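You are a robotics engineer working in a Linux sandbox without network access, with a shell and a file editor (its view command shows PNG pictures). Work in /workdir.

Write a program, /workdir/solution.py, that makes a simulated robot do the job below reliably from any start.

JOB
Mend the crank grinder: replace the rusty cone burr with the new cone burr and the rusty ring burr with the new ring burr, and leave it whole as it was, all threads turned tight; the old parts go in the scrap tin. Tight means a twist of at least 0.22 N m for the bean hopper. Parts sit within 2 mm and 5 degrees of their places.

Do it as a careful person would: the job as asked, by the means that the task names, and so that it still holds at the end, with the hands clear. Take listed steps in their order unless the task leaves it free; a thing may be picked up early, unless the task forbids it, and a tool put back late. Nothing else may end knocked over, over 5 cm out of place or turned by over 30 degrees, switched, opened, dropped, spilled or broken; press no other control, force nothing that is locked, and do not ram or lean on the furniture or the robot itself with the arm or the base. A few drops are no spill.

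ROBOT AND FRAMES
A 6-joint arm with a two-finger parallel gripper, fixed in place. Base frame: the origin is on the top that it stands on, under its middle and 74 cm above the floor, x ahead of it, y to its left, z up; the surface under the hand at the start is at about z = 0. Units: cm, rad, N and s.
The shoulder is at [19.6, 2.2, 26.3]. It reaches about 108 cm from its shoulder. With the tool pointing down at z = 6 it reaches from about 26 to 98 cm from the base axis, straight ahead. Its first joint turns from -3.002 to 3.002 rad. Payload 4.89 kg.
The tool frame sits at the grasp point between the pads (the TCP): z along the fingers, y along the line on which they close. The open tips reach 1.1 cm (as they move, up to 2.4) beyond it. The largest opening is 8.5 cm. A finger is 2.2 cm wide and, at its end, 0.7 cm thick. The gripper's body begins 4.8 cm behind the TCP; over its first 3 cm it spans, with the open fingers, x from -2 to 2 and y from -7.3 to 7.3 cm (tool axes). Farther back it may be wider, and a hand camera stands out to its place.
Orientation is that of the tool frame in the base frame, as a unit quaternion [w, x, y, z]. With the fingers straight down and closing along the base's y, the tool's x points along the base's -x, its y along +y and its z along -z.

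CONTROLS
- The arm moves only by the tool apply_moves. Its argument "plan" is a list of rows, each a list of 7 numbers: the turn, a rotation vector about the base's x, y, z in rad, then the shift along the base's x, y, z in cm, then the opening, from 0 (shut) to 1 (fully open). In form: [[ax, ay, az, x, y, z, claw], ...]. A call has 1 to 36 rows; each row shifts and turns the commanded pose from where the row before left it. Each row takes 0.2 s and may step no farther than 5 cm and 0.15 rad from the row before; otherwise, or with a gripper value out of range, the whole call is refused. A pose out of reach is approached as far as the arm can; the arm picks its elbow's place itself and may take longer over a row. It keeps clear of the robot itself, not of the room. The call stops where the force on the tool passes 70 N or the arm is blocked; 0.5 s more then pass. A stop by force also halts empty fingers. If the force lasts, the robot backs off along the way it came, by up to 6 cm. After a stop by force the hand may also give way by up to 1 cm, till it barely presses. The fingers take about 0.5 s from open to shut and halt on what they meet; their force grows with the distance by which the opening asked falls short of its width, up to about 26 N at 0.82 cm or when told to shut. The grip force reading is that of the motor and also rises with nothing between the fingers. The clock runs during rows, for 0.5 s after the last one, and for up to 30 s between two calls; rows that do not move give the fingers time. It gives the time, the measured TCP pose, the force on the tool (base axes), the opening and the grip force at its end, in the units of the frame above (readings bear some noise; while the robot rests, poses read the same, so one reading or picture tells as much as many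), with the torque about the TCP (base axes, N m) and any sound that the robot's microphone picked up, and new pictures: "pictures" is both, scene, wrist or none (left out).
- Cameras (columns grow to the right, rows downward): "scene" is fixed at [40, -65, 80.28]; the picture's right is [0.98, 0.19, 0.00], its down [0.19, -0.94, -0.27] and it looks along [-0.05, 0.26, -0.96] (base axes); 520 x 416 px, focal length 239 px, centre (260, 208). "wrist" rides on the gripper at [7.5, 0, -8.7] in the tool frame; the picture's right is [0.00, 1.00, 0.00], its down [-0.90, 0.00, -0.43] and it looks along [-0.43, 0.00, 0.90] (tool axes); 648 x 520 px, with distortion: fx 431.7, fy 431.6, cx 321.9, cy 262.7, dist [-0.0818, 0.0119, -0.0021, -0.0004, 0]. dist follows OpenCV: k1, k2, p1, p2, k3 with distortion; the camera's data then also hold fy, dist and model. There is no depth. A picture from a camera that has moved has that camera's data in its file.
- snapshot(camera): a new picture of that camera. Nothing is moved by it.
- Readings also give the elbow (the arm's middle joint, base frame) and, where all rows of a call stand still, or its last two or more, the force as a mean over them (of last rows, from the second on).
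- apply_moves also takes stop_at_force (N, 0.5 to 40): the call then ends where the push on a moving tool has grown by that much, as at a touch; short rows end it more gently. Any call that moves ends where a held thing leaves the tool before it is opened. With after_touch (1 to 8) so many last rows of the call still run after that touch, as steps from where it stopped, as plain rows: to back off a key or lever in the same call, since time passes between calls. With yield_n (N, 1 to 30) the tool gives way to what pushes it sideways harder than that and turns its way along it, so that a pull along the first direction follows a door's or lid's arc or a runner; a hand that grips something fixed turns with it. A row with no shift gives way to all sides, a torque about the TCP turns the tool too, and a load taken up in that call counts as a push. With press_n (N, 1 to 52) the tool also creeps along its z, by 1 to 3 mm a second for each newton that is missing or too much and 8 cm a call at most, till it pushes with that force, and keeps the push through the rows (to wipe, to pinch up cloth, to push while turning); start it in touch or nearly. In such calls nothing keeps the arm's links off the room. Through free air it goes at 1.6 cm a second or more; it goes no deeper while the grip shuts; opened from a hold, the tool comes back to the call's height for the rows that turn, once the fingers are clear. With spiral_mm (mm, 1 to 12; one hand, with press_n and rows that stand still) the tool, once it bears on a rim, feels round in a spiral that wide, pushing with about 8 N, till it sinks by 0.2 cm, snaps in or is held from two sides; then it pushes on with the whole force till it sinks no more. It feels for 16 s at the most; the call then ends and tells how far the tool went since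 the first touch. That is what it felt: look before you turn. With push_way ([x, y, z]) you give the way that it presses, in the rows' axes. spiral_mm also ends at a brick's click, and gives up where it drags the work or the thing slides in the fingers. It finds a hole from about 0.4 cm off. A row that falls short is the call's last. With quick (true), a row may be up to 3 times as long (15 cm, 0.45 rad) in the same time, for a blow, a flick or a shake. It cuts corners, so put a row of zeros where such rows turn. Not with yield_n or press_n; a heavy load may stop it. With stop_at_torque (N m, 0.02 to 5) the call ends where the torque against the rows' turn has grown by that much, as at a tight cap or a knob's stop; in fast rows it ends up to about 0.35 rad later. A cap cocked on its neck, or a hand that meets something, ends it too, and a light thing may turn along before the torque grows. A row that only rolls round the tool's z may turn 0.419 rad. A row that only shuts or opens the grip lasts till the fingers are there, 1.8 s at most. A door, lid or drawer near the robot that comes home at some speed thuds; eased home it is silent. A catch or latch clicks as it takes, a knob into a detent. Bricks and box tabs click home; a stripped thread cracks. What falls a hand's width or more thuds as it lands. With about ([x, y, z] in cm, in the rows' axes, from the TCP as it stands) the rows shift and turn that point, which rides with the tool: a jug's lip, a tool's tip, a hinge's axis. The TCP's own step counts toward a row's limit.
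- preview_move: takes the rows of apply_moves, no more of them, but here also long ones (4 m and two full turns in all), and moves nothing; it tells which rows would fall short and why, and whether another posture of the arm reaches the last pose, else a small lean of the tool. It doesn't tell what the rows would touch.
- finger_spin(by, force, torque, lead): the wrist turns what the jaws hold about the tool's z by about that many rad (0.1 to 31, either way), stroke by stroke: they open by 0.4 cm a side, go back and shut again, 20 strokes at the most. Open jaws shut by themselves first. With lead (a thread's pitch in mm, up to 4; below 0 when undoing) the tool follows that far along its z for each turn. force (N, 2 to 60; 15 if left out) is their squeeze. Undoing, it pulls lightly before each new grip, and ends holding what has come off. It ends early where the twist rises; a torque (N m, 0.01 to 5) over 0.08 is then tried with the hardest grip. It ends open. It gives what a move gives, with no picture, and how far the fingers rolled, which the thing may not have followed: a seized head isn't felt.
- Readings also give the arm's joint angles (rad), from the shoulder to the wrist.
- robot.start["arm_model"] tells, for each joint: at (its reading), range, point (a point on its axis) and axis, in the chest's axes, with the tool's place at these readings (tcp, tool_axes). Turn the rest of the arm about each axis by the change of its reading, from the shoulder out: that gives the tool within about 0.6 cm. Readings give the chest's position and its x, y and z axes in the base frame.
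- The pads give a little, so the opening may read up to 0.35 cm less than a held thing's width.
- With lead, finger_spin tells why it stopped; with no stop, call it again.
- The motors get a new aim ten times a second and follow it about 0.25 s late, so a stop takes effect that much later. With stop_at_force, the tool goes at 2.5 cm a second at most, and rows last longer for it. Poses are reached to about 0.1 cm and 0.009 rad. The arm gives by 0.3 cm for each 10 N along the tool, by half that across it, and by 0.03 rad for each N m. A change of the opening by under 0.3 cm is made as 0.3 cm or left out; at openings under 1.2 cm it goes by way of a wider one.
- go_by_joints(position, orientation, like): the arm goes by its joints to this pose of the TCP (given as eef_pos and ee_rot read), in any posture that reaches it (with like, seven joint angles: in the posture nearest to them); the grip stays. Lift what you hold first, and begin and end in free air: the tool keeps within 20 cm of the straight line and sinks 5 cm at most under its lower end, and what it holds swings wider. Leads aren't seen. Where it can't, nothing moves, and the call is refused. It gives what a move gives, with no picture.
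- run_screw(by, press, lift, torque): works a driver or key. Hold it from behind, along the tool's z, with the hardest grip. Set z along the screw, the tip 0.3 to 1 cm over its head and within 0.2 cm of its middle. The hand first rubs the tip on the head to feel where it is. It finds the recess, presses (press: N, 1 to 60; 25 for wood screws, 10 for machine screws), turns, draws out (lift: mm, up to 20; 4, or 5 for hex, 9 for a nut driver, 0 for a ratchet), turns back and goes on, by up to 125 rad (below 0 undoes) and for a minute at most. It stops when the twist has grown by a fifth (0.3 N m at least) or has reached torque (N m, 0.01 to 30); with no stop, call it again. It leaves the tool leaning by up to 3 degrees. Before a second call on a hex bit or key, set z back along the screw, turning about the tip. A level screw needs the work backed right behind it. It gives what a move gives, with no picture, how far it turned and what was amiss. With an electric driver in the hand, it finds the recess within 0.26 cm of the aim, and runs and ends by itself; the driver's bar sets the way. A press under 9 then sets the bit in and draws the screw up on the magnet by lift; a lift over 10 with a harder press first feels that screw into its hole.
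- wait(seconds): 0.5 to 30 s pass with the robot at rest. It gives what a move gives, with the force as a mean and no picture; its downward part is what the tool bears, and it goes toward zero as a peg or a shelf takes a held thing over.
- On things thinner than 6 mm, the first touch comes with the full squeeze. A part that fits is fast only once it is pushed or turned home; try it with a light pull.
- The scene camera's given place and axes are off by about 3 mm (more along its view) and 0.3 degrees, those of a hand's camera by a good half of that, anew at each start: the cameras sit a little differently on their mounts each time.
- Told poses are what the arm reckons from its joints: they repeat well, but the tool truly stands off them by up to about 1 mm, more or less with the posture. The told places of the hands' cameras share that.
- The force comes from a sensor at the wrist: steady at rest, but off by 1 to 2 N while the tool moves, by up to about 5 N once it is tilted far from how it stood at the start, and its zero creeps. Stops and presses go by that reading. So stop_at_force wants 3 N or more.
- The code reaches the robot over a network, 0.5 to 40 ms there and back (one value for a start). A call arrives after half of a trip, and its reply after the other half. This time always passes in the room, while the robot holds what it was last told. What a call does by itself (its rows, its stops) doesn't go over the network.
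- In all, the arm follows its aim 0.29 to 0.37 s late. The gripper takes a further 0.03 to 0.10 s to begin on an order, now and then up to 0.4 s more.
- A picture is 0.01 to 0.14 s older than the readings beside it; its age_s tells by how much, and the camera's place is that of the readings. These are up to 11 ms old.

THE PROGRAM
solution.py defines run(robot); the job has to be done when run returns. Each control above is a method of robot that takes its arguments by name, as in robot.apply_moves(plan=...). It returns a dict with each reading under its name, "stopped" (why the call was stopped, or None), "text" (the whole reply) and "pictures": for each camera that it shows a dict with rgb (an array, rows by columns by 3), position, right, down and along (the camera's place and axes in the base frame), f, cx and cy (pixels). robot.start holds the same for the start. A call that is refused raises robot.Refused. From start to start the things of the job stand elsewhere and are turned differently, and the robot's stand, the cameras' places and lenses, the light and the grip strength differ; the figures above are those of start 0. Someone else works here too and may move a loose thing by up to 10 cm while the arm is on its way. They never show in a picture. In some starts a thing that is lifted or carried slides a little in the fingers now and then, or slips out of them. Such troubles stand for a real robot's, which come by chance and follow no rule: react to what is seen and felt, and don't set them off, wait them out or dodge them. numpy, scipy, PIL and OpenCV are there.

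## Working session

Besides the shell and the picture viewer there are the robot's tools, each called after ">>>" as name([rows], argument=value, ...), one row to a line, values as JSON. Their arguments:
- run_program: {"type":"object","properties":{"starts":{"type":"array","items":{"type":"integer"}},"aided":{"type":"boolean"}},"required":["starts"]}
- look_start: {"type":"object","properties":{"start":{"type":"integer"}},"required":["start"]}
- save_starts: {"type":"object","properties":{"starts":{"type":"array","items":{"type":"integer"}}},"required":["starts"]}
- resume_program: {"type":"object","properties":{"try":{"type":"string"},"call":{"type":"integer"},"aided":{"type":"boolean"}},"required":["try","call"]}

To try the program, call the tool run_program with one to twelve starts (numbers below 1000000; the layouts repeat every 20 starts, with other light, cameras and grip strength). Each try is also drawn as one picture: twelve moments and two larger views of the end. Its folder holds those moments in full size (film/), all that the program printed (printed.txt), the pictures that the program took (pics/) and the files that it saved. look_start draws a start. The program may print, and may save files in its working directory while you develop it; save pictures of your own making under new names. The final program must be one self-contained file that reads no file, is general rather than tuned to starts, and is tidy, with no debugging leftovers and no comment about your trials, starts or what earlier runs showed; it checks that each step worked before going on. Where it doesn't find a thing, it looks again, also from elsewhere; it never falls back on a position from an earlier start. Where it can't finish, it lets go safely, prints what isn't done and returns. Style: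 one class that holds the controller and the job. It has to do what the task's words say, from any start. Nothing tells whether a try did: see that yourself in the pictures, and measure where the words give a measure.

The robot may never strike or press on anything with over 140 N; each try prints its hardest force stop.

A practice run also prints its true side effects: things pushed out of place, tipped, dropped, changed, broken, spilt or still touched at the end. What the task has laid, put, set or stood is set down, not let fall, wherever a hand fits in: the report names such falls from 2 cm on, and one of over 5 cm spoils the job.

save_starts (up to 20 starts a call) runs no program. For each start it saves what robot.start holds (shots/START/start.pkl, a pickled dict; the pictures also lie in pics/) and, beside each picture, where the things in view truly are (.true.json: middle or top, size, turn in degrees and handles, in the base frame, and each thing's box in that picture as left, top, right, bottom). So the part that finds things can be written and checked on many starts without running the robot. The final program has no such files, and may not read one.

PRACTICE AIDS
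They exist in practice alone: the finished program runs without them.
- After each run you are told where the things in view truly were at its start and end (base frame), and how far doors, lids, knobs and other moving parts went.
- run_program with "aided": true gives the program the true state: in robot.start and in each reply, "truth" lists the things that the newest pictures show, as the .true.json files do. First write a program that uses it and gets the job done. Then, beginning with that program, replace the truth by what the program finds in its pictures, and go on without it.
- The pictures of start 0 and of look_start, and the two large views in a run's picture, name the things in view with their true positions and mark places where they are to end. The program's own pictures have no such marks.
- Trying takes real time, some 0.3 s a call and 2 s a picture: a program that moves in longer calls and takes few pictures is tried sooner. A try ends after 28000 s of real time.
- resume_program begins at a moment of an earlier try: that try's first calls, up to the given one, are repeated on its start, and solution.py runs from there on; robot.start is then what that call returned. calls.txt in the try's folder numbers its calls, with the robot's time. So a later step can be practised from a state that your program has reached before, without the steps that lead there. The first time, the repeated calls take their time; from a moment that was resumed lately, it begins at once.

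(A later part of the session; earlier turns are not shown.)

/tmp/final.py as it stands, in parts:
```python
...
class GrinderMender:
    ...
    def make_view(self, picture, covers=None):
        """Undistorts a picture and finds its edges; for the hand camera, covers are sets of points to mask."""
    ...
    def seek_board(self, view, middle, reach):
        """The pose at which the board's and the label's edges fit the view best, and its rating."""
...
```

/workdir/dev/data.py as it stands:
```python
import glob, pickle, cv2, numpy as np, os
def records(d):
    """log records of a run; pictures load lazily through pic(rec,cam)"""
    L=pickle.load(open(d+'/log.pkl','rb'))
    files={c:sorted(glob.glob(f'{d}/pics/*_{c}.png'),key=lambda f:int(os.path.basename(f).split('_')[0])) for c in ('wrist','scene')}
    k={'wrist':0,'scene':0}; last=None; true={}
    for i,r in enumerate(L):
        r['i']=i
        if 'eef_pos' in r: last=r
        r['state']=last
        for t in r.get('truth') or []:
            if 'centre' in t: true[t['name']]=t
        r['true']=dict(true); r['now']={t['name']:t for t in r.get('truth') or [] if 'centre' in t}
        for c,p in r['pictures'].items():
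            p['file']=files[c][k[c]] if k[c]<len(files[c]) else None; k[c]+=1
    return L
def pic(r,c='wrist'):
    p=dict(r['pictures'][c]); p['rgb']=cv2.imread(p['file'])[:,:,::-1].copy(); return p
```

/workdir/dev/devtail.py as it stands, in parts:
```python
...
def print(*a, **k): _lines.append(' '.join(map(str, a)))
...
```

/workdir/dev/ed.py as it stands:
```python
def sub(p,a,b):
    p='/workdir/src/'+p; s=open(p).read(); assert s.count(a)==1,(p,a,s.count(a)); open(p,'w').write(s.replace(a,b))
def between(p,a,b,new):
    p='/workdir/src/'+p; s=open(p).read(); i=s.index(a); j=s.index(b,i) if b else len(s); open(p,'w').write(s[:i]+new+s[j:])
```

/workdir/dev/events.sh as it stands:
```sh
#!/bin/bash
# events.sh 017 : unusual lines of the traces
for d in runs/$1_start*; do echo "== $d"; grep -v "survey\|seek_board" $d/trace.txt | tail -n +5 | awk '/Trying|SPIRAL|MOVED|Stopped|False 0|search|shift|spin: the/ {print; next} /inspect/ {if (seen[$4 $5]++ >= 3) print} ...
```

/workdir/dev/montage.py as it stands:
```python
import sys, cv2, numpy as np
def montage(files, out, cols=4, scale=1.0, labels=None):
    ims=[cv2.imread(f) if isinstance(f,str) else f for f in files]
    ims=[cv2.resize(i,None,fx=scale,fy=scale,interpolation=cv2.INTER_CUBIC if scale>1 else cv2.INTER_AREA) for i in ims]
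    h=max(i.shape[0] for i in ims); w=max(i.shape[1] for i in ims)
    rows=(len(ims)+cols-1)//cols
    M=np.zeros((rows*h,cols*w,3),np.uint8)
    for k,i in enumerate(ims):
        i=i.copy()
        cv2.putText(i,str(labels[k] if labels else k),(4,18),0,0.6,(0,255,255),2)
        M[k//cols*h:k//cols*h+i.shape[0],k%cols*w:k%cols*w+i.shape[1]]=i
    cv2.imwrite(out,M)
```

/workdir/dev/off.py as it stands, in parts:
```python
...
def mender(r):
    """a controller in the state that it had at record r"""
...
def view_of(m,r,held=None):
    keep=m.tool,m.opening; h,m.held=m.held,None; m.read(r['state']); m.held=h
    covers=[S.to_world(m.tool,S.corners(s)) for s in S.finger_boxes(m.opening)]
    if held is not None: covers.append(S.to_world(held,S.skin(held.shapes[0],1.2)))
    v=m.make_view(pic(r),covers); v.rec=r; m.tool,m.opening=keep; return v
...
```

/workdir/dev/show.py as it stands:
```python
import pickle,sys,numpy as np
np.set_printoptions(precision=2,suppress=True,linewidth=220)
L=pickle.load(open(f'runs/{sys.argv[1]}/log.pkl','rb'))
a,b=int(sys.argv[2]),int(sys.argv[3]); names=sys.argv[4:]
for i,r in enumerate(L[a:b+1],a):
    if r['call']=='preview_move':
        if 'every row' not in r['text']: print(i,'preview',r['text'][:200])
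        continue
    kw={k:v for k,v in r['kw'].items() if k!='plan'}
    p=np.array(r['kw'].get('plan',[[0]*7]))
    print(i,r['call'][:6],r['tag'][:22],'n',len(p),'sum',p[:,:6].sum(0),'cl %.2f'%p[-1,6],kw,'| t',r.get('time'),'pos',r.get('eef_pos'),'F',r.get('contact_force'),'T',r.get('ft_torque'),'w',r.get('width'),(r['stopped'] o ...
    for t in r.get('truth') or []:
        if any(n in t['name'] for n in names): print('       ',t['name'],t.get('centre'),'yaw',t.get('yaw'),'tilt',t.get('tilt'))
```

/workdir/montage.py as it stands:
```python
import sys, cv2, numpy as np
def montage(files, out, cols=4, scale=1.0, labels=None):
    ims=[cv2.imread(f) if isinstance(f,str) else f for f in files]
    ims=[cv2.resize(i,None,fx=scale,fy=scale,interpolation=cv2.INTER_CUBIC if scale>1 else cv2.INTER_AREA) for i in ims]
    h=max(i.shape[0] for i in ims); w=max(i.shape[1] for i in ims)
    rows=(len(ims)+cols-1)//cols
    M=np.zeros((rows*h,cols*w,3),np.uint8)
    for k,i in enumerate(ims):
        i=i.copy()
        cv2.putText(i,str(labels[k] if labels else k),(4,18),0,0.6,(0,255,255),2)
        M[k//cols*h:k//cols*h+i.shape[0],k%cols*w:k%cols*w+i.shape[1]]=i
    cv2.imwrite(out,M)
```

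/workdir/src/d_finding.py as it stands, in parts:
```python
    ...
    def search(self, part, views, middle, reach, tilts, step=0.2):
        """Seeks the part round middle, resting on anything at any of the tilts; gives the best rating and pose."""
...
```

>>> run_program(starts=[1,8,10,11,12,13,14,15,16,17,18,19], aided=true)

```text
start 1: the program ran to its end; ended at 582 s after 246 calls; force stops 0; side effects: none; picture: runs/018_start1/film.png
truly, at the start (base frame, cm): new cone burr middle [71.6, -17.4, 2.8], turned 154.0 degrees; new ring burr middle [85.4, -29.4, 1.6], turned -4.0 degrees; bean hopper middle [59.0, -24.5, 17.8], turned 180.0 degrees; scrap tin top [41.5, -21.5, 1.5], turned 180.0 degrees
truly, at the end (base frame, cm): bean hopper middle [58.9, -24.4, 17.8], turned -132.0 degrees; rusty cone burr middle [41.4, -24.5, 3.2], turned 172.0 degrees; rusty ring burr middle [41.4, -18.5, 3.0], turned 112.0 degrees; scrap tin top [41.5, -21.5, 1.5], turned 180.0 degrees; grinder crank middle [51.9, -30.3, 8.1], turned to 0.0 degrees (shut 0.0, open 360.0); scrap tin middle [41.5, -21.5, 2.2], turned 180.0 degrees; crank grinder middle [58.9, -25.9, 8.3], turned -180.0 degrees; grinder repair board middle [59.0, -25.5, 0.6], turned 180.0 degrees; grinder leaflet middle [26.1, -53.8, 13.3], turned -180.0 degrees
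truly, parts that move: grinder crank turns from 0 (shut) to 360 (open) degrees: 0 at the start, 0 to 0 on the way, 0 at the end
The grinder is mended. OK 0.0/-2 0.1/2 0.0/48 real 660 cpu 44 | setbacks 0

start 8: the program did not end by itself; ended at 37 s after 20 calls; force stops 0; side effects: none; picture: runs/018_start8/film.png
truly, at the start (base frame, cm): new cone burr middle [28.6, -42.0, 2.8], turned 161.0 degrees; new ring burr middle [12.6, -37.3, 2.6], turned 157.0 degrees; bean hopper middle [19.5, -56.0, 17.8], turned -90.0 degrees; rusty cone burr middle [19.5, -56.0, 15.3], turned -90.0 degrees; rusty ring burr middle [19.5, -56.0, 15.1], turned -90.0 degrees; scrap tin top [16.5, -73.5, 1.5], turned -90.0 degrees
truly, at the end (base frame, cm): new cone burr middle [28.6, -42.0, 2.8], turned 161.0 degrees; new ring burr middle [12.6, -37.3, 2.6], turned 157.0 degrees; bean hopper middle [19.5, -56.0, 17.8], turned -90.0 degrees; rusty cone burr middle [19.5, -56.0, 15.3], turned -90.0 degrees; rusty ring burr middle [19.5, -56.0, 15.1], turned -90.0 degrees; scrap tin top [16.5, -73.5, 1.5], turned -90.0 degrees; crank grinder middle [21.0, -56.0, 8.3], turned -90.0 degrees; grinder crank middle [25.3, -63.1, 8.1], turned to 0.0 degrees (shut 0.0, open 360.0); grinder repair board middle [20.5, -56.0, 0.6], turned -90.0 degrees; scrap tin middle [16.5, -73.5, 2.2], turned -90.0 degrees
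truly, parts that move: grinder crank turns from 0 (shut) to 360 (open) degrees: 0 at the start, 0 to 0 on the way, 0 at the end

start 10: the program ran to its end; ended at 547 s after 243 calls; force stops 0; side effects: none; picture: runs/018_start10/film.png
truly, at the start (base frame, cm): new cone burr middle [28.5, -32.4, 2.8], turned 119.0 degrees; new ring burr middle [41.9, -46.0, 2.6], turned -16.0 degrees; bean hopper middle [29.5, -56.0, 17.8], turned -90.0 degrees; rusty cone burr middle [29.5, -56.0, 15.3], turned -90.0 degrees; rusty ring burr middle [29.5, -56.0, 15.1], turned -90.0 degrees; scrap tin top [26.5, -73.5, 1.5], turned -90.0 degrees
truly, at the end (base frame, cm): new cone burr middle [29.4, -55.8, 15.3], turned 91.0 degrees; new ring burr middle [29.4, -55.8, 15.1], turned -89.0 degrees; bean hopper middle [29.4, -55.8, 17.8], turned -38.0 degrees; rusty cone burr middle [30.5, -74.5, 3.2], turned -68.0 degrees; rusty ring burr middle [24.5, -73.5, 3.0], turned -98.0 degrees; scrap tin top [26.5, -73.5, 1.5], turned -90.0 degrees; grinder crank middle [35.1, -63.1, 8.1], turned to 0.0 degrees (shut 0.0, open 360.0); scrap tin middle [26.5, -73.5, 2.2], turned -90.0 degrees; crank grinder middle [30.9, -55.8, 8.3], turned -91.0 degrees; grinder repair board middle [30.5, -56.0, 0.6], turned -90.0 degrees; grinder leaflet middle [58.5, -89.0, 13.3], turned -90.0 degrees
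truly, parts that move: grinder crank turns from 0 (shut) to 360 (open) degrees: 0 at the start, 0 to 0 on the way, 0 at the end
The grinder is mended. OK 0.0/2 0.0/2 0.0/53 real 617 cpu 45 | setbacks 0

start 11: the program ran to its end; ended at 554 s after 244 calls; force stops 0; side effects: none; picture: runs/018_start11/film.png
truly, at the start (base frame, cm): new ring burr middle [77.3, -30.3, 2.6], turned 9.0 degrees; bean hopper middle [54.0, -29.5, 17.8], turned -180.0 degrees; scrap tin top [36.5, -26.5, 1.5], turned -180.0 degrees; grinder leaflet middle [20.8, -58.9, 13.3], turned 180.0 degrees; vacuum jar lid middle [41.6, -85.9, 27.1], turned to 0.0 degrees (shut 0.0, open 100.0)
truly, at the end (base frame, cm): bean hopper middle [54.0, -29.5, 17.8], turned -142.0 degrees; rusty cone burr middle [35.4, -30.6, 3.2], turned 128.0 degrees; rusty ring burr middle [36.4, -24.6, 3.0], turned 150.0 degrees; scrap tin top [36.5, -26.5, 1.5], turned 180.0 degrees; grinder crank middle [46.9, -35.2, 8.1], turned to 0.0 degrees (shut 0.0, open 360.0); scrap tin middle [36.5, -26.5, 2.2], turned 180.0 degrees; crank grinder middle [54.0, -31.0, 8.3], turned 180.0 degrees; grinder repair board middle [54.0, -30.5, 0.6], turned 180.0 degrees; grinder leaflet middle [20.8, -58.9, 13.3], turned 180.0 degrees
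truly, parts that move: vacuum jar lid turns from 0 (shut) to 100 (open) degrees: 0 at the start, 0 to 0 on the way, 0 at the end; grinder crank turns from 0 (shut) to 360 (open) degrees: 0 at the start, 0 to 0 on the way, 0 at the end
The grinder is mended. OK 0.0/-3 0.0/-2 0.0/38 real 627 cpu 45 | setbacks 0

start 12: the program ran to its end; ended at 533 s after 247 calls; force stops 0; side effects: none; picture: runs/018_start12/film.png
truly, at the start (base frame, cm): new cone burr middle [21.4, -45.9, 2.8], turned -129.0 degrees; new ring burr middle [32.5, -36.3, 2.6], turned -36.0 degrees; bean hopper middle [19.5, -56.0, 17.8], turned -90.0 degrees; rusty cone burr middle [19.5, -56.0, 15.3], turned -90.0 degrees; rusty ring burr middle [19.5, -56.0, 15.1], turned -90.0 degrees; scrap tin top [16.5, -73.5, 1.5], turned -90.0 degrees
truly, at the end (base frame, cm): new cone burr middle [19.4, -55.9, 15.3], turned -152.0 degrees; new ring burr middle [19.4, -56.0, 15.1], turned 88.0 degrees; bean hopper middle [19.4, -55.9, 17.7], turned -20.0 degrees; rusty cone burr middle [20.5, -74.6, 3.2], turned -53.0 degrees; rusty ring burr middle [14.6, -73.4, 3.0], turned -98.0 degrees; scrap tin top [16.5, -73.5, 1.5], turned -90.0 degrees; grinder crank middle [25.1, -63.1, 8.1], turned to 0.0 degrees (shut 0.0, open 360.0); scrap tin middle [16.5, -73.5, 2.2], turned -90.0 degrees; crank grinder middle [20.9, -55.9, 8.3], turned -91.0 degrees; grinder repair board middle [20.5, -56.0, 0.6], turned -90.0 degrees; grinder leaflet middle [48.5, -89.0, 13.3], turned -90.0 degrees
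truly, parts that move: grinder crank turns from 0 (shut) to 360 (open) degrees: 0 at the start, 0 to 0 on the way, 0 at the end
The grinder is mended. OK 0.0/-1 0.1/-1 0.1/71 real 610 cpu 46 | setbacks 0

start 13: the program ran to its end; ended at 541 s after 258 calls; force stops 0; side effects: none; picture: runs/018_start13/film.png
truly, at the start (base frame, cm): new cone burr middle [20.2, -38.8, 2.8], turned -19.0 degrees; new ring burr middle [35.2, -37.4, 2.6], turned -13.0 degrees; bean hopper middle [24.5, -51.0, 17.8], turned -90.0 degrees; rusty cone burr middle [24.5, -51.0, 15.3], turned -90.0 degrees; rusty ring burr middle [24.5, -51.0, 15.1], turned -90.0 degrees; scrap tin top [21.5, -68.5, 1.5], turned -90.0 degrees
truly, at the end (base frame, cm): new cone burr middle [24.4, -50.8, 15.3], turned -34.0 degrees; new ring burr middle [24.4, -50.9, 15.1], turned -89.0 degrees; bean hopper middle [24.4, -50.8, 17.7], turned -18.0 degrees; rusty cone burr middle [25.5, -69.5, 3.2], turned -128.0 degrees; rusty ring burr middle [19.5, -68.5, 3.0], turned -105.0 degrees; scrap tin top [21.5, -68.5, 1.5], turned -90.0 degrees; grinder crank middle [30.1, -58.1, 8.1], turned to 0.0 degrees (shut 0.0, open 360.0); scrap tin middle [21.5, -68.5, 2.2], turned -90.0 degrees; crank grinder middle [25.9, -50.9, 8.3], turned -91.0 degrees; grinder repair board middle [25.5, -51.0, 0.6], turned -90.0 degrees; grinder leaflet middle [53.5, -84.0, 13.3], turned -90.0 degrees
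truly, parts that move: grinder crank turns from 0 (shut) to 360 (open) degrees: 0 at the start, 0 to 0 on the way, 0 at the end
The grinder is mended. OK 0.1/-3 0.0/2 0.1/73 real 620 cpu 46 | setbacks 1

start 14: the program did not end by itself; ended at 36 s after 19 calls; force stops 0; side effects: none; picture: runs/018_start14/film.png
truly, at the start (base frame, cm): new cone burr middle [32.8, 41.6, 2.8], turned -90.0 degrees; new ring burr middle [32.6, 49.1, 2.6], turned 27.0 degrees; bean hopper middle [20.5, 56.0, 17.8], turned 90.0 degrees; rusty cone burr middle [20.5, 56.0, 15.3], turned 90.0 degrees; rusty ring burr middle [20.5, 56.0, 15.1], turned 90.0 degrees; scrap tin top [23.5, 73.5, 1.5], turned 90.0 degrees
truly, at the end (base frame, cm): new cone burr middle [32.8, 41.6, 2.8], turned -90.0 degrees; new ring burr middle [32.6, 49.1, 2.6], turned 27.0 degrees; bean hopper middle [20.5, 56.0, 17.8], turned 90.0 degrees; rusty cone burr middle [20.5, 56.0, 15.3], turned 90.0 degrees; rusty ring burr middle [20.5, 56.0, 15.1], turned 90.0 degrees; scrap tin top [23.5, 73.5, 1.5], turned 90.0 degrees; crank grinder middle [19.0, 56.0, 8.3], turned 90.0 degrees; grinder repair board middle [19.5, 56.0, 0.6], turned 90.0 degrees; grinder crank middle [14.7, 63.1, 8.1], turned to 0.0 degrees (shut 0.0, open 360.0)
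truly, parts that move: grinder crank turns from 0 (shut) to 360 (open) degrees: 0 at the start, 0 to 0 on the way, 0 at the end

start 15: the program ran to its end; ended at 572 s after 244 calls; force stops 0; side effects: none; picture: runs/018_start15/film.png
truly, at the start (base frame, cm): new cone burr middle [40.2, -47.0, 2.8], turned 73.0 degrees; new ring burr middle [37.0, -40.8, 2.6], turned 152.0 degrees; bean hopper middle [29.5, -56.0, 17.8], turned -90.0 degrees; rusty cone burr middle [29.5, -56.0, 15.3], turned -90.0 degrees; rusty ring burr middle [29.5, -56.0, 15.1], turned -90.0 degrees; scrap tin top [26.5, -73.5, 1.5], turned -90.0 degrees
truly, at the end (base frame, cm): bean hopper middle [29.4, -55.9, 17.8], turned -12.0 degrees; rusty cone burr middle [30.5, -74.5, 3.2], turned -68.0 degrees; rusty ring burr middle [24.5, -73.5, 3.0], turned -90.0 degrees; scrap tin top [26.5, -73.5, 1.5], turned -90.0 degrees; grinder crank middle [35.1, -63.1, 8.1], turned to 0.0 degrees (shut 0.0, open 360.0); scrap tin middle [26.5, -73.5, 2.2], turned -90.0 degrees; crank grinder middle [30.9, -55.9, 8.3], turned -91.0 degrees; grinder repair board middle [30.5, -56.0, 0.6], turned -90.0 degrees; grinder leaflet middle [58.7, -87.0, 13.3], turned -89.0 degrees
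truly, parts that move: grinder crank turns from 0 (shut) to 360 (open) degrees: 0 at the start, 0 to 0 on the way, 0 at the end
The grinder is mended. OK 0.1/-2 0.0/-2 0.0/79 real 628 cpu 45 | setbacks 0

start 16: the program ran to its end; ended at 556 s after 245 calls; force stops 0; side effects: none; picture: runs/018_start16/film.png
truly, at the start (base frame, cm): new cone burr middle [33.2, -36.4, 2.8], turned -101.0 degrees; new ring burr middle [13.6, -37.0, 2.6], turned 135.0 degrees; bean hopper middle [24.5, -56.0, 17.8], turned -90.0 degrees; rusty cone burr middle [24.5, -56.0, 15.3], turned -90.0 degrees; rusty ring burr middle [24.5, -56.0, 15.1], turned -90.0 degrees; scrap tin top [21.5, -73.5, 1.5], turned -90.0 degrees
truly, at the end (base frame, cm): new cone burr middle [24.6, -55.3, 15.3], turned -152.0 degrees; new ring burr middle [24.7, -55.2, 15.1], turned 86.0 degrees; bean hopper middle [24.7, -55.3, 17.8], turned -48.0 degrees; rusty cone burr middle [25.5, -74.6, 3.2], turned -54.0 degrees; rusty ring burr middle [19.4, -73.5, 3.0], turned -97.0 degrees; scrap tin top [21.5, -73.5, 1.5], turned -90.0 degrees; grinder crank middle [29.7, -62.9, 8.1], turned to 0.0 degrees (shut 0.0, open 360.0); scrap tin middle [21.5, -73.5, 2.2], turned -90.0 degrees; crank grinder middle [26.2, -55.4, 8.3], turned -96.0 degrees; grinder repair board middle [25.5, -56.0, 0.6], turned -90.0 degrees; grinder leaflet middle [53.6, -90.8, 13.3], turned -89.0 degrees
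truly, parts that move: grinder crank turns from 0 (shut) to 360 (open) degrees: 0 at the start, 0 to 0 on the way, 0 at the end
The grinder is mended. OK 0.1/4 0.0/2 0.1/48 real 636 cpu 47 | setbacks 0

start 17: the program ran to its end; ended at 604 s after 281 calls; force stops 0; side effects: none; picture: runs/018_start17/film.png
truly, at the start (base frame, cm): new cone burr middle [48.4, -66.5, 2.8], turned 136.0 degrees; new ring burr middle [34.7, -70.4, 2.6], turned -27.0 degrees; bean hopper middle [31.5, -52.0, 17.8], turned 135.0 degrees; rusty ring burr middle [31.5, -52.0, 15.1], turned 135.0 degrees; scrap tin top [21.2, -37.5, 1.5], turned 135.0 degrees
truly, at the end (base frame, cm): new ring burr middle [31.4, -51.8, 15.1], turned 134.0 degrees; bean hopper middle [31.4, -51.8, 17.7], turned -156.0 degrees; rusty cone burr middle [17.6, -39.6, 3.2], turned 67.0 degrees; rusty ring burr middle [22.5, -36.1, 3.0], turned 112.0 degrees; scrap tin top [21.2, -37.5, 1.5], turned 135.0 degrees; grinder crank middle [22.3, -50.9, 8.1], turned to -0.0 degrees (shut 0.0, open 360.0); scrap tin middle [21.2, -37.5, 2.2], turned 135.0 degrees; crank grinder middle [30.3, -52.9, 8.3], turned 135.0 degrees; grinder repair board middle [30.7, -52.7, 0.6], turned 135.0 degrees; grinder leaflet middle [-12.3, -49.1, 13.3], turned 135.0 degrees
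truly, parts that move: grinder crank turns from 0 (shut) to 360 (open) degrees: 0 at the start, 0 to 0 on the way, -0 at the end
The grinder is mended. OK 0.1/0 0.1/-1 0.1/69 real 689 cpu 51 | setbacks 2

start 18: the program ran to its end; ended at 522 s after 243 calls; force stops 0; side effects: none; picture: runs/018_start18/film.png
truly, at the start (base frame, cm): new cone burr middle [40.3, -75.8, 2.8], turned 5.0 degrees; new ring burr middle [41.0, -46.0, 2.6], turned -109.0 degrees; bean hopper middle [31.5, -52.0, 17.8], turned 135.0 degrees; rusty cone burr middle [31.5, -52.0, 15.3], turned 135.0 degrees; rusty ring burr middle [31.5, -52.0, 15.1], turned 135.0 degrees; scrap tin top [21.2, -37.5, 1.5], turned 135.0 degrees
truly, at the end (base frame, cm): new cone burr middle [31.5, -51.8, 15.3], turned 13.0 degrees; bean hopper middle [31.5, -51.9, 17.7], turned -160.0 degrees; rusty cone burr middle [17.6, -39.5, 3.2], turned 68.0 degrees; rusty ring burr middle [22.5, -36.0, 3.0], turned 112.0 degrees; scrap tin top [21.2, -37.5, 1.5], turned 135.0 degrees; grinder crank middle [22.4, -51.0, 8.1], turned to 0.0 degrees (shut 0.0, open 360.0); scrap tin middle [21.2, -37.5, 2.2], turned 135.0 degrees; crank grinder middle [30.5, -52.9, 8.3], turned 135.0 degrees; grinder repair board middle [30.8, -52.7, 0.6], turned 135.0 degrees; grinder leaflet middle [-14.3, -47.8, 13.3], turned 133.0 degrees
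truly, parts that move: grinder crank turns from 0 (shut) to 360 (open) degrees: 0 at the start, 0 to 0 on the way, 0 at the end
The grinder is mended. OK 0.1/-2 0.1/-2 0.1/65 real 607 cpu 44 | setbacks 0

start 19: the program ran to its end; ended at 537 s after 244 calls; force stops 0; side effects: none; picture: runs/018_start19/film.png
truly, at the start (base frame, cm): new cone burr middle [17.2, -33.4, 2.8], turned 90.0 degrees; new ring burr middle [19.1, -42.5, 2.6], turned 79.0 degrees; bean hopper middle [29.5, -46.0, 17.8], turned -90.0 degrees; rusty cone burr middle [29.5, -46.0, 15.3], turned -90.0 degrees; rusty ring burr middle [29.5, -46.0, 15.1], turned -90.0 degrees; scrap tin top [26.5, -63.5, 1.5], turned -90.0 degrees
truly, at the end (base frame, cm): new cone burr middle [29.4, -45.9, 15.3], turned 91.0 degrees; bean hopper middle [29.4, -45.9, 17.8], turned -13.0 degrees; rusty cone burr middle [30.4, -63.6, 3.2], turned -68.0 degrees; rusty ring burr middle [24.4, -63.6, 3.0], turned -98.0 degrees; scrap tin top [26.5, -63.5, 1.5], turned -90.0 degrees; grinder crank middle [35.1, -53.1, 8.1], turned to 0.0 degrees (shut 0.0, open 360.0); crank grinder middle [30.9, -45.9, 8.3], turned -91.0 degrees; scrap tin middle [26.5, -63.5, 2.2], turned -90.0 degrees; grinder repair board middle [30.5, -46.0, 0.6], turned -90.0 degrees; grinder leaflet middle [58.6, -77.3, 13.3], turned -90.0 degrees
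truly, parts that move: grinder crank turns from 0 (shut) to 360 (open) degrees: 0 at the start, 0 to 0 on the way, 0 at the end
The grinder is mended. OK 0.0/2 0.0/-1 0.0/78 real 635 cpu 46 | setbacks 0
```

```bash
cd /workdir; ls -la runs/018_start8 runs/018_start14; tail -5 runs/018_start8/calls.txt; cat runs/018_start8/printed.txt; echo; tail -3 runs/018_start14/calls.txt; cat runs/018_start14/printed.txt; free -m; cat /sys/fs/cgroup/memory.max /sys/fs/cgroup/memory.events /sys/fs/cgroup/memory.peak 2>/dev/null; dmesg 2>/dev/null | tail -5
```

```text
runs/018_start14:
total 1268
drwxr-xr-x  4 agent agent    4096 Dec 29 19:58 .
drwxr-xr-x 62 agent agent    4096 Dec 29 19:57 ..
-rw-r--r--  1 agent agent     408 Jan  1  1970 calls.txt
drwxr-xr-x  2 agent agent    4096 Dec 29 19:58 film
-rw-r--r--  1 agent agent 1205355 Jan  1  1970 film.png
drwxr-xr-x  2 agent agent    4096 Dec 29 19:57 pics
-rw-r--r--  1 agent agent       0 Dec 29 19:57 printed.txt
-rw-r--r--  1 agent agent   66839 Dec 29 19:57 solution.py

runs/018_start8:
total 1216
drwxr-xr-x  4 agent agent    4096 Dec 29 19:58 .
drwxr-xr-x 62 agent agent    4096 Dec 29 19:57 ..
-rw-r--r--  1 agent agent     430 Jan  1  1970 calls.txt
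drwxr-xr-x  2 agent agent    4096 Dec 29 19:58 film
-rw-r--r--  1 agent agent 1152881 Jan  1  1970 film.png
drwxr-xr-x  2 agent agent    4096 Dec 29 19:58 pics
-rw-r--r--  1 agent agent       0 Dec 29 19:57 printed.txt
-rw-r--r--  1 agent agent   66839 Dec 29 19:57 solution.py
16 31.8 s apply_moves
17 32.6 s apply_moves
18 32.7 s preview_move
19 36.4 s apply_moves
20 37.2 s apply_moves

17 31.5 s preview_move
18 35.2 s apply_moves
19 36.1 s apply_moves
               total        used        free      shared  buff/cache   available
Mem:            3984         355        3555          13         294        3629
Swap:              0           0           0
```

```bash
cd /workdir && cat > dev/mem.py <<'E'
from off import *
import resource, time, tracemalloc
rss=lambda:resource.getrusage(resource.RUSAGE_SELF).ru_maxrss/1024
L=records('runs/018_start10'); print('loaded',rss())
R=[r for r in L if 'wrist' in r['pictures'] and r['tag'].startswith('survey')]
last=[r for r in L if r['tag'].startswith('inspect')][0]
m=mender(last); V=[view_of(m,r) for r in R[-6:]]; print('views',len(R),rss())
for p in (m.new_cone,m.new_ring): p.known=False
t=time.process_time()
for p in (m.new_cone,m.new_ring):
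    r,b=m.search(p,V,m.board.place,34,[0]); print(p.name,'%.2f'%r,b.place,rss(),time.process_time()-t)
sv=m.make_view(pic(L[0],'scene')); t=time.process_time(); print(m.seek_board(sv,(0,0),95)[0],rss(),time.process_time()-t)
E
./py dev/mem.py
```

```text
loaded 84.66796875
views 7 171.21484375
new cone burr 0.56 [ 28.43 -32.47   1.14] 499.27734375 15.477354736
new ring burr 0.71 [ 41.85 -46.     1.07] 499.9375 32.081309302
0.895501685992086 499.9375 4.407024722000003
```

```bash
cd /workdir && ./py - <<'E'
from ed import *
between('a_geometry.py','    size = np.linalg.norm(shape.half)\n    steps = ((shape','def hidden','''    size, nearest = np.linalg.norm(shape.half), ((shape.middle - points) * rays).sum(1, keepdims=True)
    close = np.linalg.norm(points + nearest * rays - shape.middle, axis=1) < size
    steps = nearest[close] + np.linspace(-size, size, 48)
    spots = points[close, None] + steps[..., None] * rays[close, None]
    radius, z = np.hypot(spots[..., 0], spots[..., 1]), spots[..., 2]
    within = (steps > 0.03) & (abs(z - shape.middle[2]) < shape.half[2] - 0.03)
    under_skin = within & (radius < np.interp(z, *shape.outer.T) - 0.03)
    past_bore = within & (radius > np.interp(z, *shape.bore.T) + 0.03)
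    close[close] = under_skin.any(1) & past_bore.any(1)
    return close


''')
E
./py dev/mem.py; ./py -m cProfile -s tottime dev/mem.py | head -25; dev/events.sh 018 170 2>/dev/null | grep -v "spin: the twist at the wrist rose to the torque asked for \[1[78]\.[0-9]*\]\|1 tilts reach 34"
```

```text
loaded 84.9140625
views 7 171.46484375
new cone burr 0.56 [ 28.43 -32.47   1.14] 232.734375 7.420376598000001
new ring burr 0.71 [ 41.85 -46.     1.07] 232.734375 15.834424417000001
0.895501685992086 232.734375 4.091501071
loaded 87.75
views 7 174.34765625
new cone burr 0.56 [ 28.43 -32.47   1.14] 235.625 7.872968670000001
new ring burr 0.71 [ 41.85 -46.     1.07] 235.625 16.811010505
0.895501685992086 235.625 3.9698032859999977
         3416344 function calls (3401616 primitive calls) in 15.365 seconds

   Ordered by: internal time

   ncalls  tottime  percall  cumtime  percall filename:lineno(function)
   192410    3.274    0.000    3.274    0.000 {method 'reduce' of 'numpy.ufunc' objects}
    34305    3.030    0.000    7.005    0.000 sol_built.py:213(hides)
     9164    1.437    0.000    1.564    0.000 sol_built.py:543(project)
     2670    0.776    0.000    2.635    0.001 sol_built.py:548(pixel)
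        1    0.767    0.767    3.732    3.732 sol_built.py:660(colour_guesses)
    21586    0.489    0.000    0.489    0.000 {built-in method numpy._core._multiarray_umath.interp}
     2540    0.435    0.000    0.435    0.000 {remap}
    72009    0.431    0.000    0.431    0.000 sol_built.py:169(to_local)
     4960    0.395    0.000    0.395    0.000 _methods.py:98(_clip)
        2    0.331    0.166    6.077    3.038 sol_built.py:629(scan)
    22095    0.321    0.000    0.778    0.000 sol_built.py:193(lathe_edges)
    74380    0.314    0.000    1.007    0.000 _linalg.py:2623(norm)
    47174    0.281    0.000    1.040    0.000 sol_built.py:90(unit)
       65    0.191    0.003    0.191    0.003 {method 'argsort' of 'numpy.ndarray' objects}
    26447    0.182    0.000    0.267    0.000 function_base.py:26(linspace)
== runs/018_start1
  [221 t548 c0.1] spin: the twist at the wrist rose to the torque asked for [17.628, 1.274]
  [230 t559 c1.6] inspect:bean hopper True 0.86 G[-0.  -0.1 17.7] z 13.73 err [ 0.02  0.03 -0.07] tilt 0/0 yaw -132.0 | grinder err [-0.    0.03 -0.05] tilt 0/0 yaw -180.
== runs/018_start10
  [227 t524 c1.7] inspect:bean hopper True 0.84 G[-0.2 -0.1 17.8] z 13.80 err [-0.01 -0.03  0.  ] tilt 0/0 yaw -38.0 | grinder err [ 0.   -0.08 -0.05] tilt 0/0 yaw -91.0 
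== runs/018_start11
  [219 t520 c0.1] spin: the twist at the wrist rose to the torque asked for [17.628, 1.169]
  [228 t531 c1.7] inspect:bean hopper True 0.79 G[-0.  -0.  17.7] z 13.74 err [-0.09  0.12 -0.06] tilt 0/0 yaw -142.0 | grinder err [-0.11  0.13 -0.05] tilt 0/0 yaw 180.0
== runs/018_start12
  [231 t510 c1.6] inspect:bean hopper True 0.84 G[-0.1 -0.1 17.7] z 13.71 err [ 0.06 -0.1   0.01] tilt 0/0 yaw -20.0 | grinder err [ 0.07 -0.13 -0.05] tilt 0/0 yaw -91.0 
== runs/018_start13
Trying again to fit the new ring burr: something has been moved.
  [180 t361 c0.4] search:new ring 1 tilts reach 4: 0.62 at G[-17.4   7.1   2.6] err [-0.1   0.07  0.  ] tilt 0/0 yaw -14.0
  [242 t518 c1.5] inspect:bean hopper True 0.81 G[-0.1 -0.1 17.7] z 13.72 err [-0.06  0.05  0.02] tilt 0/0 yaw -18.0 | grinder err [-0.06  0.11 -0.05] tilt 0/0 yaw -91.0 
== runs/018_start14
== runs/018_start15
  [228 t548 c1.6] inspect:bean hopper True 0.82 G[-0.2 -0.1 17.8] z 13.81 err [0.06 0.07 0.01] tilt 0/0 yaw -12.0 | grinder err [ 0.06  0.02 -0.05] tilt 0/0 yaw -91.0 off
== runs/018_start16
  [220 t520 c0.1] spin: the twist at the wrist rose to the torque asked for [17.802, 1.292]
  [229 t530 c2.5] search:bean hopper 1 tilts reach 7: 0.84 at G[-0.8  0.1 17.8] err [-0.02  0.06  0.02] tilt 0/0 yaw -48.0
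  [229 t530 c4.3] inspect:bean hopper True 0.85 G[-0.8  0.1 17.8] z 13.82 err [-0.02  0.06  0.02] tilt 0/0 yaw -48.0 | grinder err [-0.02 -0.01 -0.05] tilt 0/0 yaw -96.0 
== runs/018_start17
Trying again to fit the new cone burr: it slipped out of the fingers.
  [154 t341 c1.8] search:new cone 1 tilts reach 13: 0.82 at G[-16.   -0.8   2.8] err [-0.04 -0.05 -0.  ] tilt 0/0 yaw 127.0
Trying again to fit the new cone burr: the new cone burr has shifted in the fingers.
  [265 t581 c1.5] inspect:bean hopper True 0.79 G[ 0.1 -0.1 17.8] z 13.81 err [-0.08 -0.11  0.11] tilt 0/0 yaw -156.0 | grinder err [-0.05 -0.07 -0.05] tilt 0/0 yaw 135.0
== runs/018_start18
  [227 t499 c1.6] inspect:bean hopper True 0.89 G[ 0.  -0.1 17.7] z 13.68 err [ 0.08  0.02 -0.02] tilt 0/0 yaw -160.0 | grinder err [ 0.   -0.03 -0.05] tilt 0/0 yaw 135.0
== runs/018_start19
  [228 t515 c1.6] inspect:bean hopper True 0.88 G[-0.2 -0.1 17.7] z 13.72 err [-0.1  -0.04 -0.08] tilt 0/0 yaw -13.0 | grinder err [-0.1  -0.06 -0.05] tilt 0/0 yaw -91.0 
== runs/018_start8
```

```bash
cd /workdir && cat > dev/moves.py <<'E'
from data import *
import sys
for run in sorted(glob.glob('runs/%s_start*'%sys.argv[1])):
    try: L=records(run)
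    except Exception: continue
    prev=None
    for r in L:
        t=r['now'].get('crank grinder')
        if not t: continue
        p=np.array([*t['centre'][:2],t['yaw']])
        if prev is not None and (np.hypot(*(p-prev)[:2])>0.25 or abs((p[2]-prev[2]+180)%360-180)>1.5):
            print(run[5:],r['i'],r['call'],r['tag'],(p-prev).round(1),r.get('fingers rolled'),r.get('contact_force'),r.get('ft_torque'),(r['stopped'] or '')[:40])
        prev=p
E
./py dev/moves.py 018; ./py dev/moves.py 017; python3 dev/show.py 018_start16 212 222 'hopper' 'crank grinder' | cut -c1-260
```

```text
018_start16 220 finger_spin spin: [ 0.3  0.5 -6. ] 1.292 [-0.3, -0.3, -0.5] [0.04, -0.04, 0.01] the twist at the wrist rose to the torqu
017_start3 36 finger_spin spin: [-0.1  0.8  7. ] -9.442 [-0.5, -0.2, -0.7] [0.03, -0.05, 0.01] it has come off its thread and is still 
017_start5 262 finger_spin spin: [ 0.1  0.3 -3. ] 18.326 [0.0, 0.2, -0.2] [-0.02, 0.02, -0.01] the twist at the wrist rose to the torqu
213 apply_ bring_to_axis:bean hop n 4 sum [ 0.   0.   0.   0.   0.  11.7] cl 0.00 {} | t 423.6 pos [25.08, -42.04, 25.28] F [-0.4, -0.5, -1.3] T [0.08, -0.05, 0.0] w 5.92  []
        bean hopper [25.1, -42.0, 23.5] yaw -29.0 tilt 0
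        crank grinder [25.9, -55.9, 8.3] yaw -90.0 tilt 0
214 apply_ bring_to_axis:bean hop n 5 sum [  0.    -0.    -0.27  -0.63 -13.9   -0.02] cl 0.00 {} | t 425.2 pos [24.44, -55.97, 25.27] F [-0.2, -0.2, -2.0] T [0.01, -0.01, 0.01] w 5.92  []
        bean hopper [24.4, -55.9, 23.5] yaw -44.0 tilt 0
        crank grinder [25.9, -55.9, 8.3] yaw -90.0 tilt 0
215 apply_ bring_to_axis:bean hop n 1 sum [0. 0. 0. 0. 0. 0.] cl 0.00 {'pictures': 'wrist'} | t 426.1 pos [24.44, -55.96, 25.25] F [-0.2, -0.3, -1.6] T [0.04, 0.0, 0.01] w 5.92  []
        bean hopper [24.4, -55.9, 23.5] yaw -44.0 tilt 0
        crank grinder [25.9, -55.9, 8.3] yaw -90.0 tilt 0
216 apply_ lower:bean hopper n 1 sum [-0.    0.   -0.    0.03 -0.03 -0.3 ] cl 0.00 {} | t 427.0 pos [24.51, -55.99, 24.91] F [-0.5, 0.4, -1.0] T [-0.05, -0.06, 0.01] w 5.92  []
        bean hopper [24.5, -56.0, 23.1] yaw -44.0 tilt 0
        crank grinder [25.9, -55.9, 8.3] yaw -90.0 tilt 0
217 apply_ lower:bean hopper n 8 sum [ 0.   -0.   -0.   -0.01  0.   -3.53] cl 0.00 {'stop_at_force': 6} | t 429.3 pos [24.48, -56.0, 21.49] F [-0.2, 0.0, -0.6] T [-0.01, -0.01, 0.01] w 5.92  []
        bean hopper [24.5, -56.0, 19.7] yaw -44.0 tilt 0
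        crank grinder [25.9, -55.9, 8.3] yaw -90.0 tilt 0
218 apply_ lower:bean hopper n 12 sum [ 0.   -0.   -0.   -0.    0.01 -2.34] cl 0.00 {'stop_at_force': 5} | t 431.3 pos [24.43, -55.96, 20.42] F [-0.7, -0.2, -0.4] T [0.06, -0.05, -0.01] w 5.92 stopped in row 8: the force on the tool changed by as much as was a
        bean hopper [24.4, -56.0, 18.7] yaw -44.0 tilt 0
        crank grinder [25.9, -56.0, 8.3] yaw -90.0 tilt 0
219 finger spin: n 1 sum [0 0 0 0 0 0] cl 0.00 {'by': 31, 'force': 30, 'lead': 3, 'torque': 0.32} | t 495.8 pos [24.41, -55.91, 19.68] F [-0.8, -0.5, -0.2] T [0.07, -0.11, 0.01] w 7.31  []
        bean hopper [24.4, -55.9, 17.8] yaw 16.0 tilt 0
        crank grinder [25.9, -55.9, 8.3] yaw -90.0 tilt 0
220 finger spin: n 1 sum [0 0 0 0 0 0] cl 0.00 {'by': 13.198, 'force': 30, 'lead': 3, 'torque': 0.32} | t 519.5 pos [24.14, -55.73, 19.72] F [-0.3, -0.3, -0.5] T [0.04, -0.04, 0.01] w 7.41 the twist at the wrist rose to the torque asked for []
        bean hopper [24.7, -55.3, 17.8] yaw -48.0 tilt 0
        crank grinder [26.2, -55.4, 8.3] yaw -96.0 tilt 0
221 apply_  n 1 sum [0. 0. 0. 0. 0. 0.] cl 1.00 {} | t 520.5 pos [24.14, -55.73, 19.72] F [-0.5, -0.1, -0.8] T [0.03, -0.08, 0.0] w 8.47  []
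        bean hopper [24.7, -55.3, 17.8] yaw -48.0 tilt 0
        crank grinder [26.2, -55.4, 8.3] yaw -96.0 tilt 0
222 apply_  n 4 sum [ 0.    0.    0.    0.04 -0.02  7.7 ] cl 1.00 {} | t 522.0 pos [24.21, -55.69, 27.39] F [-0.4, -0.1, -0.9] T [-0.01, -0.04, 0.01] w 8.47  []
        bean hopper [24.7, -55.3, 17.8] yaw -48.0 tilt 0
        crank grinder [26.2, -55.4, 8.3] yaw -96.0 tilt 0
```

```bash
cd /workdir && grep -n finger_spin runs/018_start10/calls.txt runs/018_start16/calls.txt runs/018_start12/calls.txt; cat > solution.py <<'E'
import numpy as np
def run(robot):
    r=robot.apply_moves(plan=[[0,0,0,0,0,0,0]]*4)
    out=[]
    for k in range(36):
        r=robot.apply_moves(plan=[[0,0,0.006 if k<26 else 0.03,0,0,0,0]])
        T={t['name']:t for t in r.get('truth') or [] if 'yaw' in t}
        out.append('%.2f'%r['ft_torque'][2]+('' if k%6 else '(%s %s)'%(T.get('bean hopper',{}).get('yaw'),T.get('crank grinder',{}).get('yaw'))))
    print(' '.join(out))
E
```

```text
runs/018_start10/calls.txt:35:35 150.4 s finger_spin
runs/018_start10/calls.txt:36:36 182.6 s finger_spin
runs/018_start10/calls.txt:218:218 511.9 s finger_spin
runs/018_start16/calls.txt:36:36 143.0 s finger_spin
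runs/018_start16/calls.txt:37:37 188.5 s finger_spin
runs/018_start16/calls.txt:219:219 495.8 s finger_spin
runs/018_start16/calls.txt:220:220 519.5 s finger_spin
runs/018_start12/calls.txt:35:35 143.3 s finger_spin
runs/018_start12/calls.txt:36:36 174.4 s finger_spin
runs/018_start12/calls.txt:222:222 499.0 s finger_spin
```

>>> resume_program(try="018_start10", call=218, aided=true)

```text
start 10: the program ran to its end; ended at 546 s after 37 calls; force stops 0; side effects: grinder hopper is still touched; picture: runs/019_start10/film.png
truly, at the start (base frame, cm): new cone burr middle [28.5, -32.4, 2.8], turned 119.0 degrees; new ring burr middle [41.9, -46.0, 2.6], turned -16.0 degrees; bean hopper middle [29.5, -56.0, 17.8], turned -90.0 degrees; rusty cone burr middle [29.5, -56.0, 15.3], turned -90.0 degrees; rusty ring burr middle [29.5, -56.0, 15.1], turned -90.0 degrees; scrap tin top [26.5, -73.5, 1.5], turned -90.0 degrees
truly, at the end (base frame, cm): new ring burr middle [29.4, -55.8, 15.1], turned -90.0 degrees; bean hopper middle [29.4, -55.8, 17.8], turned -12.0 degrees; rusty cone burr middle [30.5, -74.5, 3.2], turned -68.0 degrees; rusty ring burr middle [24.5, -73.5, 3.0], turned -98.0 degrees; scrap tin top [26.5, -73.5, 1.5], turned -90.0 degrees; crank grinder middle [30.9, -55.8, 8.3], turned -91.0 degrees; grinder crank middle [35.0, -63.1, 8.1], turned to 0.0 degrees (shut 0.0, open 360.0); grinder repair board middle [30.5, -56.0, 0.6], turned -90.0 degrees; scrap tin middle [26.5, -73.5, 2.2], turned -90.0 degrees
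truly, parts that move: grinder crank turns from 0 (shut) to 360 (open) degrees: 0 at the start, 0 to 0 on the way, 0 at the end
-0.04(-38.0 -91.0) 0.00 0.01 -0.03 -0.04 0.00 0.02(-36.0 -91.0) -0.04 -0.05 -0.05 0.02 -0.01 -0.06(-34.0 -91.0) -0.03 0.02 -0.02 -0.05 -0.04 0.01(-32.0 -91.0) -0.04 -0.05 0.02 -0.05 -0.04 -0.01(-30.0 -91.0) -0.04 -0.03 -0.24 -0.23 -0.18 -0.17(-21.0 -91.0) -0.17 -0.13 -0.11 -0.09 -0.08
```

>>> resume_program(try="018_start16", call=220, aided=true)

```text
start 16: the program ran to its end; ended at 552 s after 37 calls; force stops 0; side effects: grinder hopper is still touched; picture: runs/020_start16/film.png
truly, at the start (base frame, cm): new cone burr middle [33.2, -36.4, 2.8], turned -101.0 degrees; new ring burr middle [13.6, -37.0, 2.6], turned 135.0 degrees; bean hopper middle [24.5, -56.0, 17.8], turned -90.0 degrees; rusty cone burr middle [24.5, -56.0, 15.3], turned -90.0 degrees; rusty ring burr middle [24.5, -56.0, 15.1], turned -90.0 degrees; scrap tin top [21.5, -73.5, 1.5], turned -90.0 degrees
truly, at the end (base frame, cm): new cone burr middle [24.6, -55.2, 15.3], turned -153.0 degrees; new ring burr middle [24.6, -55.2, 15.1], turned 86.0 degrees; bean hopper middle [24.6, -55.2, 17.8], turned -22.0 degrees; rusty cone burr middle [25.5, -74.6, 3.2], turned -54.0 degrees; rusty ring burr middle [19.4, -73.4, 3.0], turned -97.0 degrees; scrap tin top [21.5, -73.5, 1.5], turned -90.0 degrees; crank grinder middle [26.1, -55.4, 8.3], turned -96.0 degrees; grinder crank middle [29.7, -62.9, 8.1], turned to 0.0 degrees (shut 0.0, open 360.0); grinder repair board middle [25.5, -56.0, 0.6], turned -90.0 degrees; scrap tin middle [21.5, -73.5, 2.2], turned -90.0 degrees
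truly, parts that move: grinder crank turns from 0 (shut) to 360 (open) degrees: 0 at the start, 0 to 0 on the way, 0 at the end
-0.02(-48.0 -96.0) -0.03 -0.04 -0.03 -0.02 0.00 0.04(-46.0 -96.0) 0.04 -0.02 -0.03 0.05 0.01 -0.02(-43.0 -96.0) 0.05 -0.03 0.04 0.03 -0.03 0.05(-41.0 -96.0) -0.03 -0.05 0.02 -0.04 0.00 -0.05(-39.0 -96.0) -0.05 -0.03 -0.06 -0.03 -0.06 -0.05(-30.0 -96.0) -0.07 -0.14 -0.12 -0.10 -0.10
```

```bash
cd /workdir && cat > solution.py <<'E'
import numpy as np
def run(robot):
    def yaws(r):
        T={t['name']:t for t in r.get('truth') or [] if 'yaw' in t}
        return '%s/%s'%(T.get('bean hopper',{}).get('yaw'),T.get('crank grinder',{}).get('yaw'))
    r=robot.apply_moves(plan=[[0,0,0,0,0,0,0]]*4)
    out=[yaws(r)]
    for tq in (0.12,0.16,0.2,0.22,0.25,0.28,0.32,0.36,0.42):
        r=robot.apply_moves(plan=[[0,0,-0.012,0,0,0,0]]*20,stop_at_torque=tq)
        out.append('%.2f:%s %s T%.2f'%(tq,(r['stopped'] or 'no stop')[11:18],yaws(r),r['ft_torque'][2]))
    print(' | '.join(out))
E
```

```text
(no output)
```

>>> resume_program(try="018_start10", call=218, aided=true)

```text
start 10: the program ran to its end; ended at 524 s after 10 calls; force stops 0; side effects: grinder hopper is still touched; picture: runs/021_start10/film.png
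truly, at the start (base frame, cm): new cone burr middle [28.5, -32.4, 2.8], turned 119.0 degrees; new ring burr middle [41.9, -46.0, 2.6], turned -16.0 degrees; bean hopper middle [29.5, -56.0, 17.8], turned -90.0 degrees; rusty cone burr middle [29.5, -56.0, 15.3], turned -90.0 degrees; rusty ring burr middle [29.5, -56.0, 15.1], turned -90.0 degrees; scrap tin top [26.5, -73.5, 1.5], turned -90.0 degrees
truly, at the end (base frame, cm): new ring burr middle [29.4, -55.8, 15.1], turned -90.0 degrees; bean hopper middle [29.4, -55.8, 17.8], turned -41.0 degrees; rusty cone burr middle [30.5, -74.5, 3.2], turned -68.0 degrees; rusty ring burr middle [24.5, -73.5, 3.0], turned -98.0 degrees; scrap tin top [26.5, -73.5, 1.5], turned -90.0 degrees; crank grinder middle [30.9, -55.8, 8.3], turned -91.0 degrees; grinder crank middle [35.0, -63.1, 8.1], turned to 0.0 degrees (shut 0.0, open 360.0); grinder repair board middle [30.5, -56.0, 0.6], turned -90.0 degrees; scrap tin middle [26.5, -73.5, 2.2], turned -90.0 degrees
truly, parts that move: grinder crank turns from 0 (shut) to 360 (open) degrees: 0 at the start, 0 to 0 on the way, 0 at the end
-38.0/-91.0 | 0.12:row 6:  -41.0/-91.0 T0.02 | 0.16:row 3:  -41.0/-91.0 T0.03 | 0.20:row 3:  -41.0/-91.0 T0.06 | 0.22:row 3:  -41.0/-91.0 T0.05 | 0.25:row 3:  -41.0/-91.0 T0.07 | 0.28:row 4:  -41.0/-91.0 T0.05 | 0.32:row 3:  -41.0/-91.0 T0.05 | 0.36:row 4:  -41.0/-91.0 T0.05 | 0.42:row 4:  -41.0/-91.0 T0.06
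```

>>> resume_program(try="018_start16", call=220, aided=true)

```text
start 16: the program ran to its end; ended at 531 s after 10 calls; force stops 0; side effects: grinder hopper is still touched; picture: runs/022_start16/film.png
truly, at the start (base frame, cm): new cone burr middle [33.2, -36.4, 2.8], turned -101.0 degrees; new ring burr middle [13.6, -37.0, 2.6], turned 135.0 degrees; bean hopper middle [24.5, -56.0, 17.8], turned -90.0 degrees; rusty cone burr middle [24.5, -56.0, 15.3], turned -90.0 degrees; rusty ring burr middle [24.5, -56.0, 15.1], turned -90.0 degrees; scrap tin top [21.5, -73.5, 1.5], turned -90.0 degrees
truly, at the end (base frame, cm): new cone burr middle [24.6, -55.3, 15.3], turned -153.0 degrees; new ring burr middle [24.7, -55.2, 15.1], turned 86.0 degrees; bean hopper middle [24.7, -55.3, 17.8], turned -51.0 degrees; rusty cone burr middle [25.5, -74.6, 3.2], turned -54.0 degrees; rusty ring burr middle [19.4, -73.5, 3.0], turned -97.0 degrees; scrap tin top [21.5, -73.5, 1.5], turned -90.0 degrees; crank grinder middle [26.2, -55.4, 8.3], turned -96.0 degrees; grinder crank middle [29.7, -62.9, 8.1], turned to 0.0 degrees (shut 0.0, open 360.0); grinder repair board middle [25.5, -56.0, 0.6], turned -90.0 degrees; scrap tin middle [21.5, -73.5, 2.2], turned -90.0 degrees
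truly, parts that move: grinder crank turns from 0 (shut) to 360 (open) degrees: 0 at the start, 0 to 0 on the way, 0 at the end
-48.0/-96.0 | 0.12:row 7:  -51.0/-96.0 T0.07 | 0.16:row 3:  -51.0/-96.0 T0.04 | 0.20:row 3:  -51.0/-96.0 T0.03 | 0.22:row 3:  -51.0/-96.0 T0.08 | 0.25:row 3:  -51.0/-96.0 T0.09 | 0.28:row 3:  -51.0/-96.0 T0.08 | 0.32:row 3:  -51.0/-96.0 T0.07 | 0.36:row 3:  -51.0/-96.0 T0.06 | 0.42:row 4:  -51.0/-96.0 T0.05
```

```bash
cd /workdir && cat > solution.py <<'E'
import numpy as np
def run(robot):
    def yaws(r):
        T={t['name']:t for t in r.get('truth') or [] if 'yaw' in t}
        return '%s/%s'%(T.get('bean hopper',{}).get('yaw'),T.get('crank grinder',{}).get('yaw'))
    r=robot.apply_moves(plan=[[0,0,0,0,0,0,0]]*4)
    out=[yaws(r)]
    for tq in (0.12,0.16,0.2,0.22,0.25,0.28,0.32,0.36,0.42):
        r=robot.apply_moves(plan=[[0,0,0.012,0,0,0,0]]*25,stop_at_torque=tq)
        out.append('%.2f:%s %s T%.2f'%(tq,(r['stopped'] or '           no stop')[11:18],yaws(r),r['ft_torque'][2]))
        if not r['stopped']: break
    print(' | '.join(out))
E
sed -n 32,36p runs/018_start10/calls.txt
```

```text
32 75.5 s apply_moves
33 78.7 s apply_moves
34 80.5 s apply_moves
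35 150.4 s finger_spin
36 182.6 s finger_spin
```

>>> resume_program(try="018_start10", call=218, aided=true)

```text
start 10: the program ran to its end; ended at 527 s after 5 calls; force stops 0; side effects: grinder hopper is still touched; picture: runs/023_start10/film.png
truly, at the start (base frame, cm): new cone burr middle [28.5, -32.4, 2.8], turned 119.0 degrees; new ring burr middle [41.9, -46.0, 2.6], turned -16.0 degrees; bean hopper middle [29.5, -56.0, 17.8], turned -90.0 degrees; rusty cone burr middle [29.5, -56.0, 15.3], turned -90.0 degrees; rusty ring burr middle [29.5, -56.0, 15.1], turned -90.0 degrees; scrap tin top [26.5, -73.5, 1.5], turned -90.0 degrees
truly, at the end (base frame, cm): new ring burr middle [29.4, -55.8, 15.1], turned -90.0 degrees; bean hopper middle [29.4, -55.8, 17.8], turned -8.0 degrees; rusty cone burr middle [30.5, -74.5, 3.2], turned -68.0 degrees; rusty ring burr middle [24.5, -73.5, 3.0], turned -98.0 degrees; scrap tin top [26.5, -73.5, 1.5], turned -90.0 degrees; crank grinder middle [30.9, -55.8, 8.3], turned -91.0 degrees; grinder crank middle [35.0, -63.1, 8.1], turned to 0.0 degrees (shut 0.0, open 360.0); grinder repair board middle [30.5, -56.0, 0.6], turned -90.0 degrees; scrap tin middle [26.5, -73.5, 2.2], turned -90.0 degrees
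truly, parts that move: grinder crank turns from 0 (shut) to 360 (open) degrees: 0 at the start, 0 to 0 on the way, 0 at the end
-38.0/-91.0 | 0.12:row 19: -26.0/-91.0 T0.20 | 0.16:row 4:  -26.0/-91.0 T0.21 | 0.20:row 4:  -25.0/-91.0 T0.20 | 0.22:no stop -8.0/-91.0 T-0.03
```

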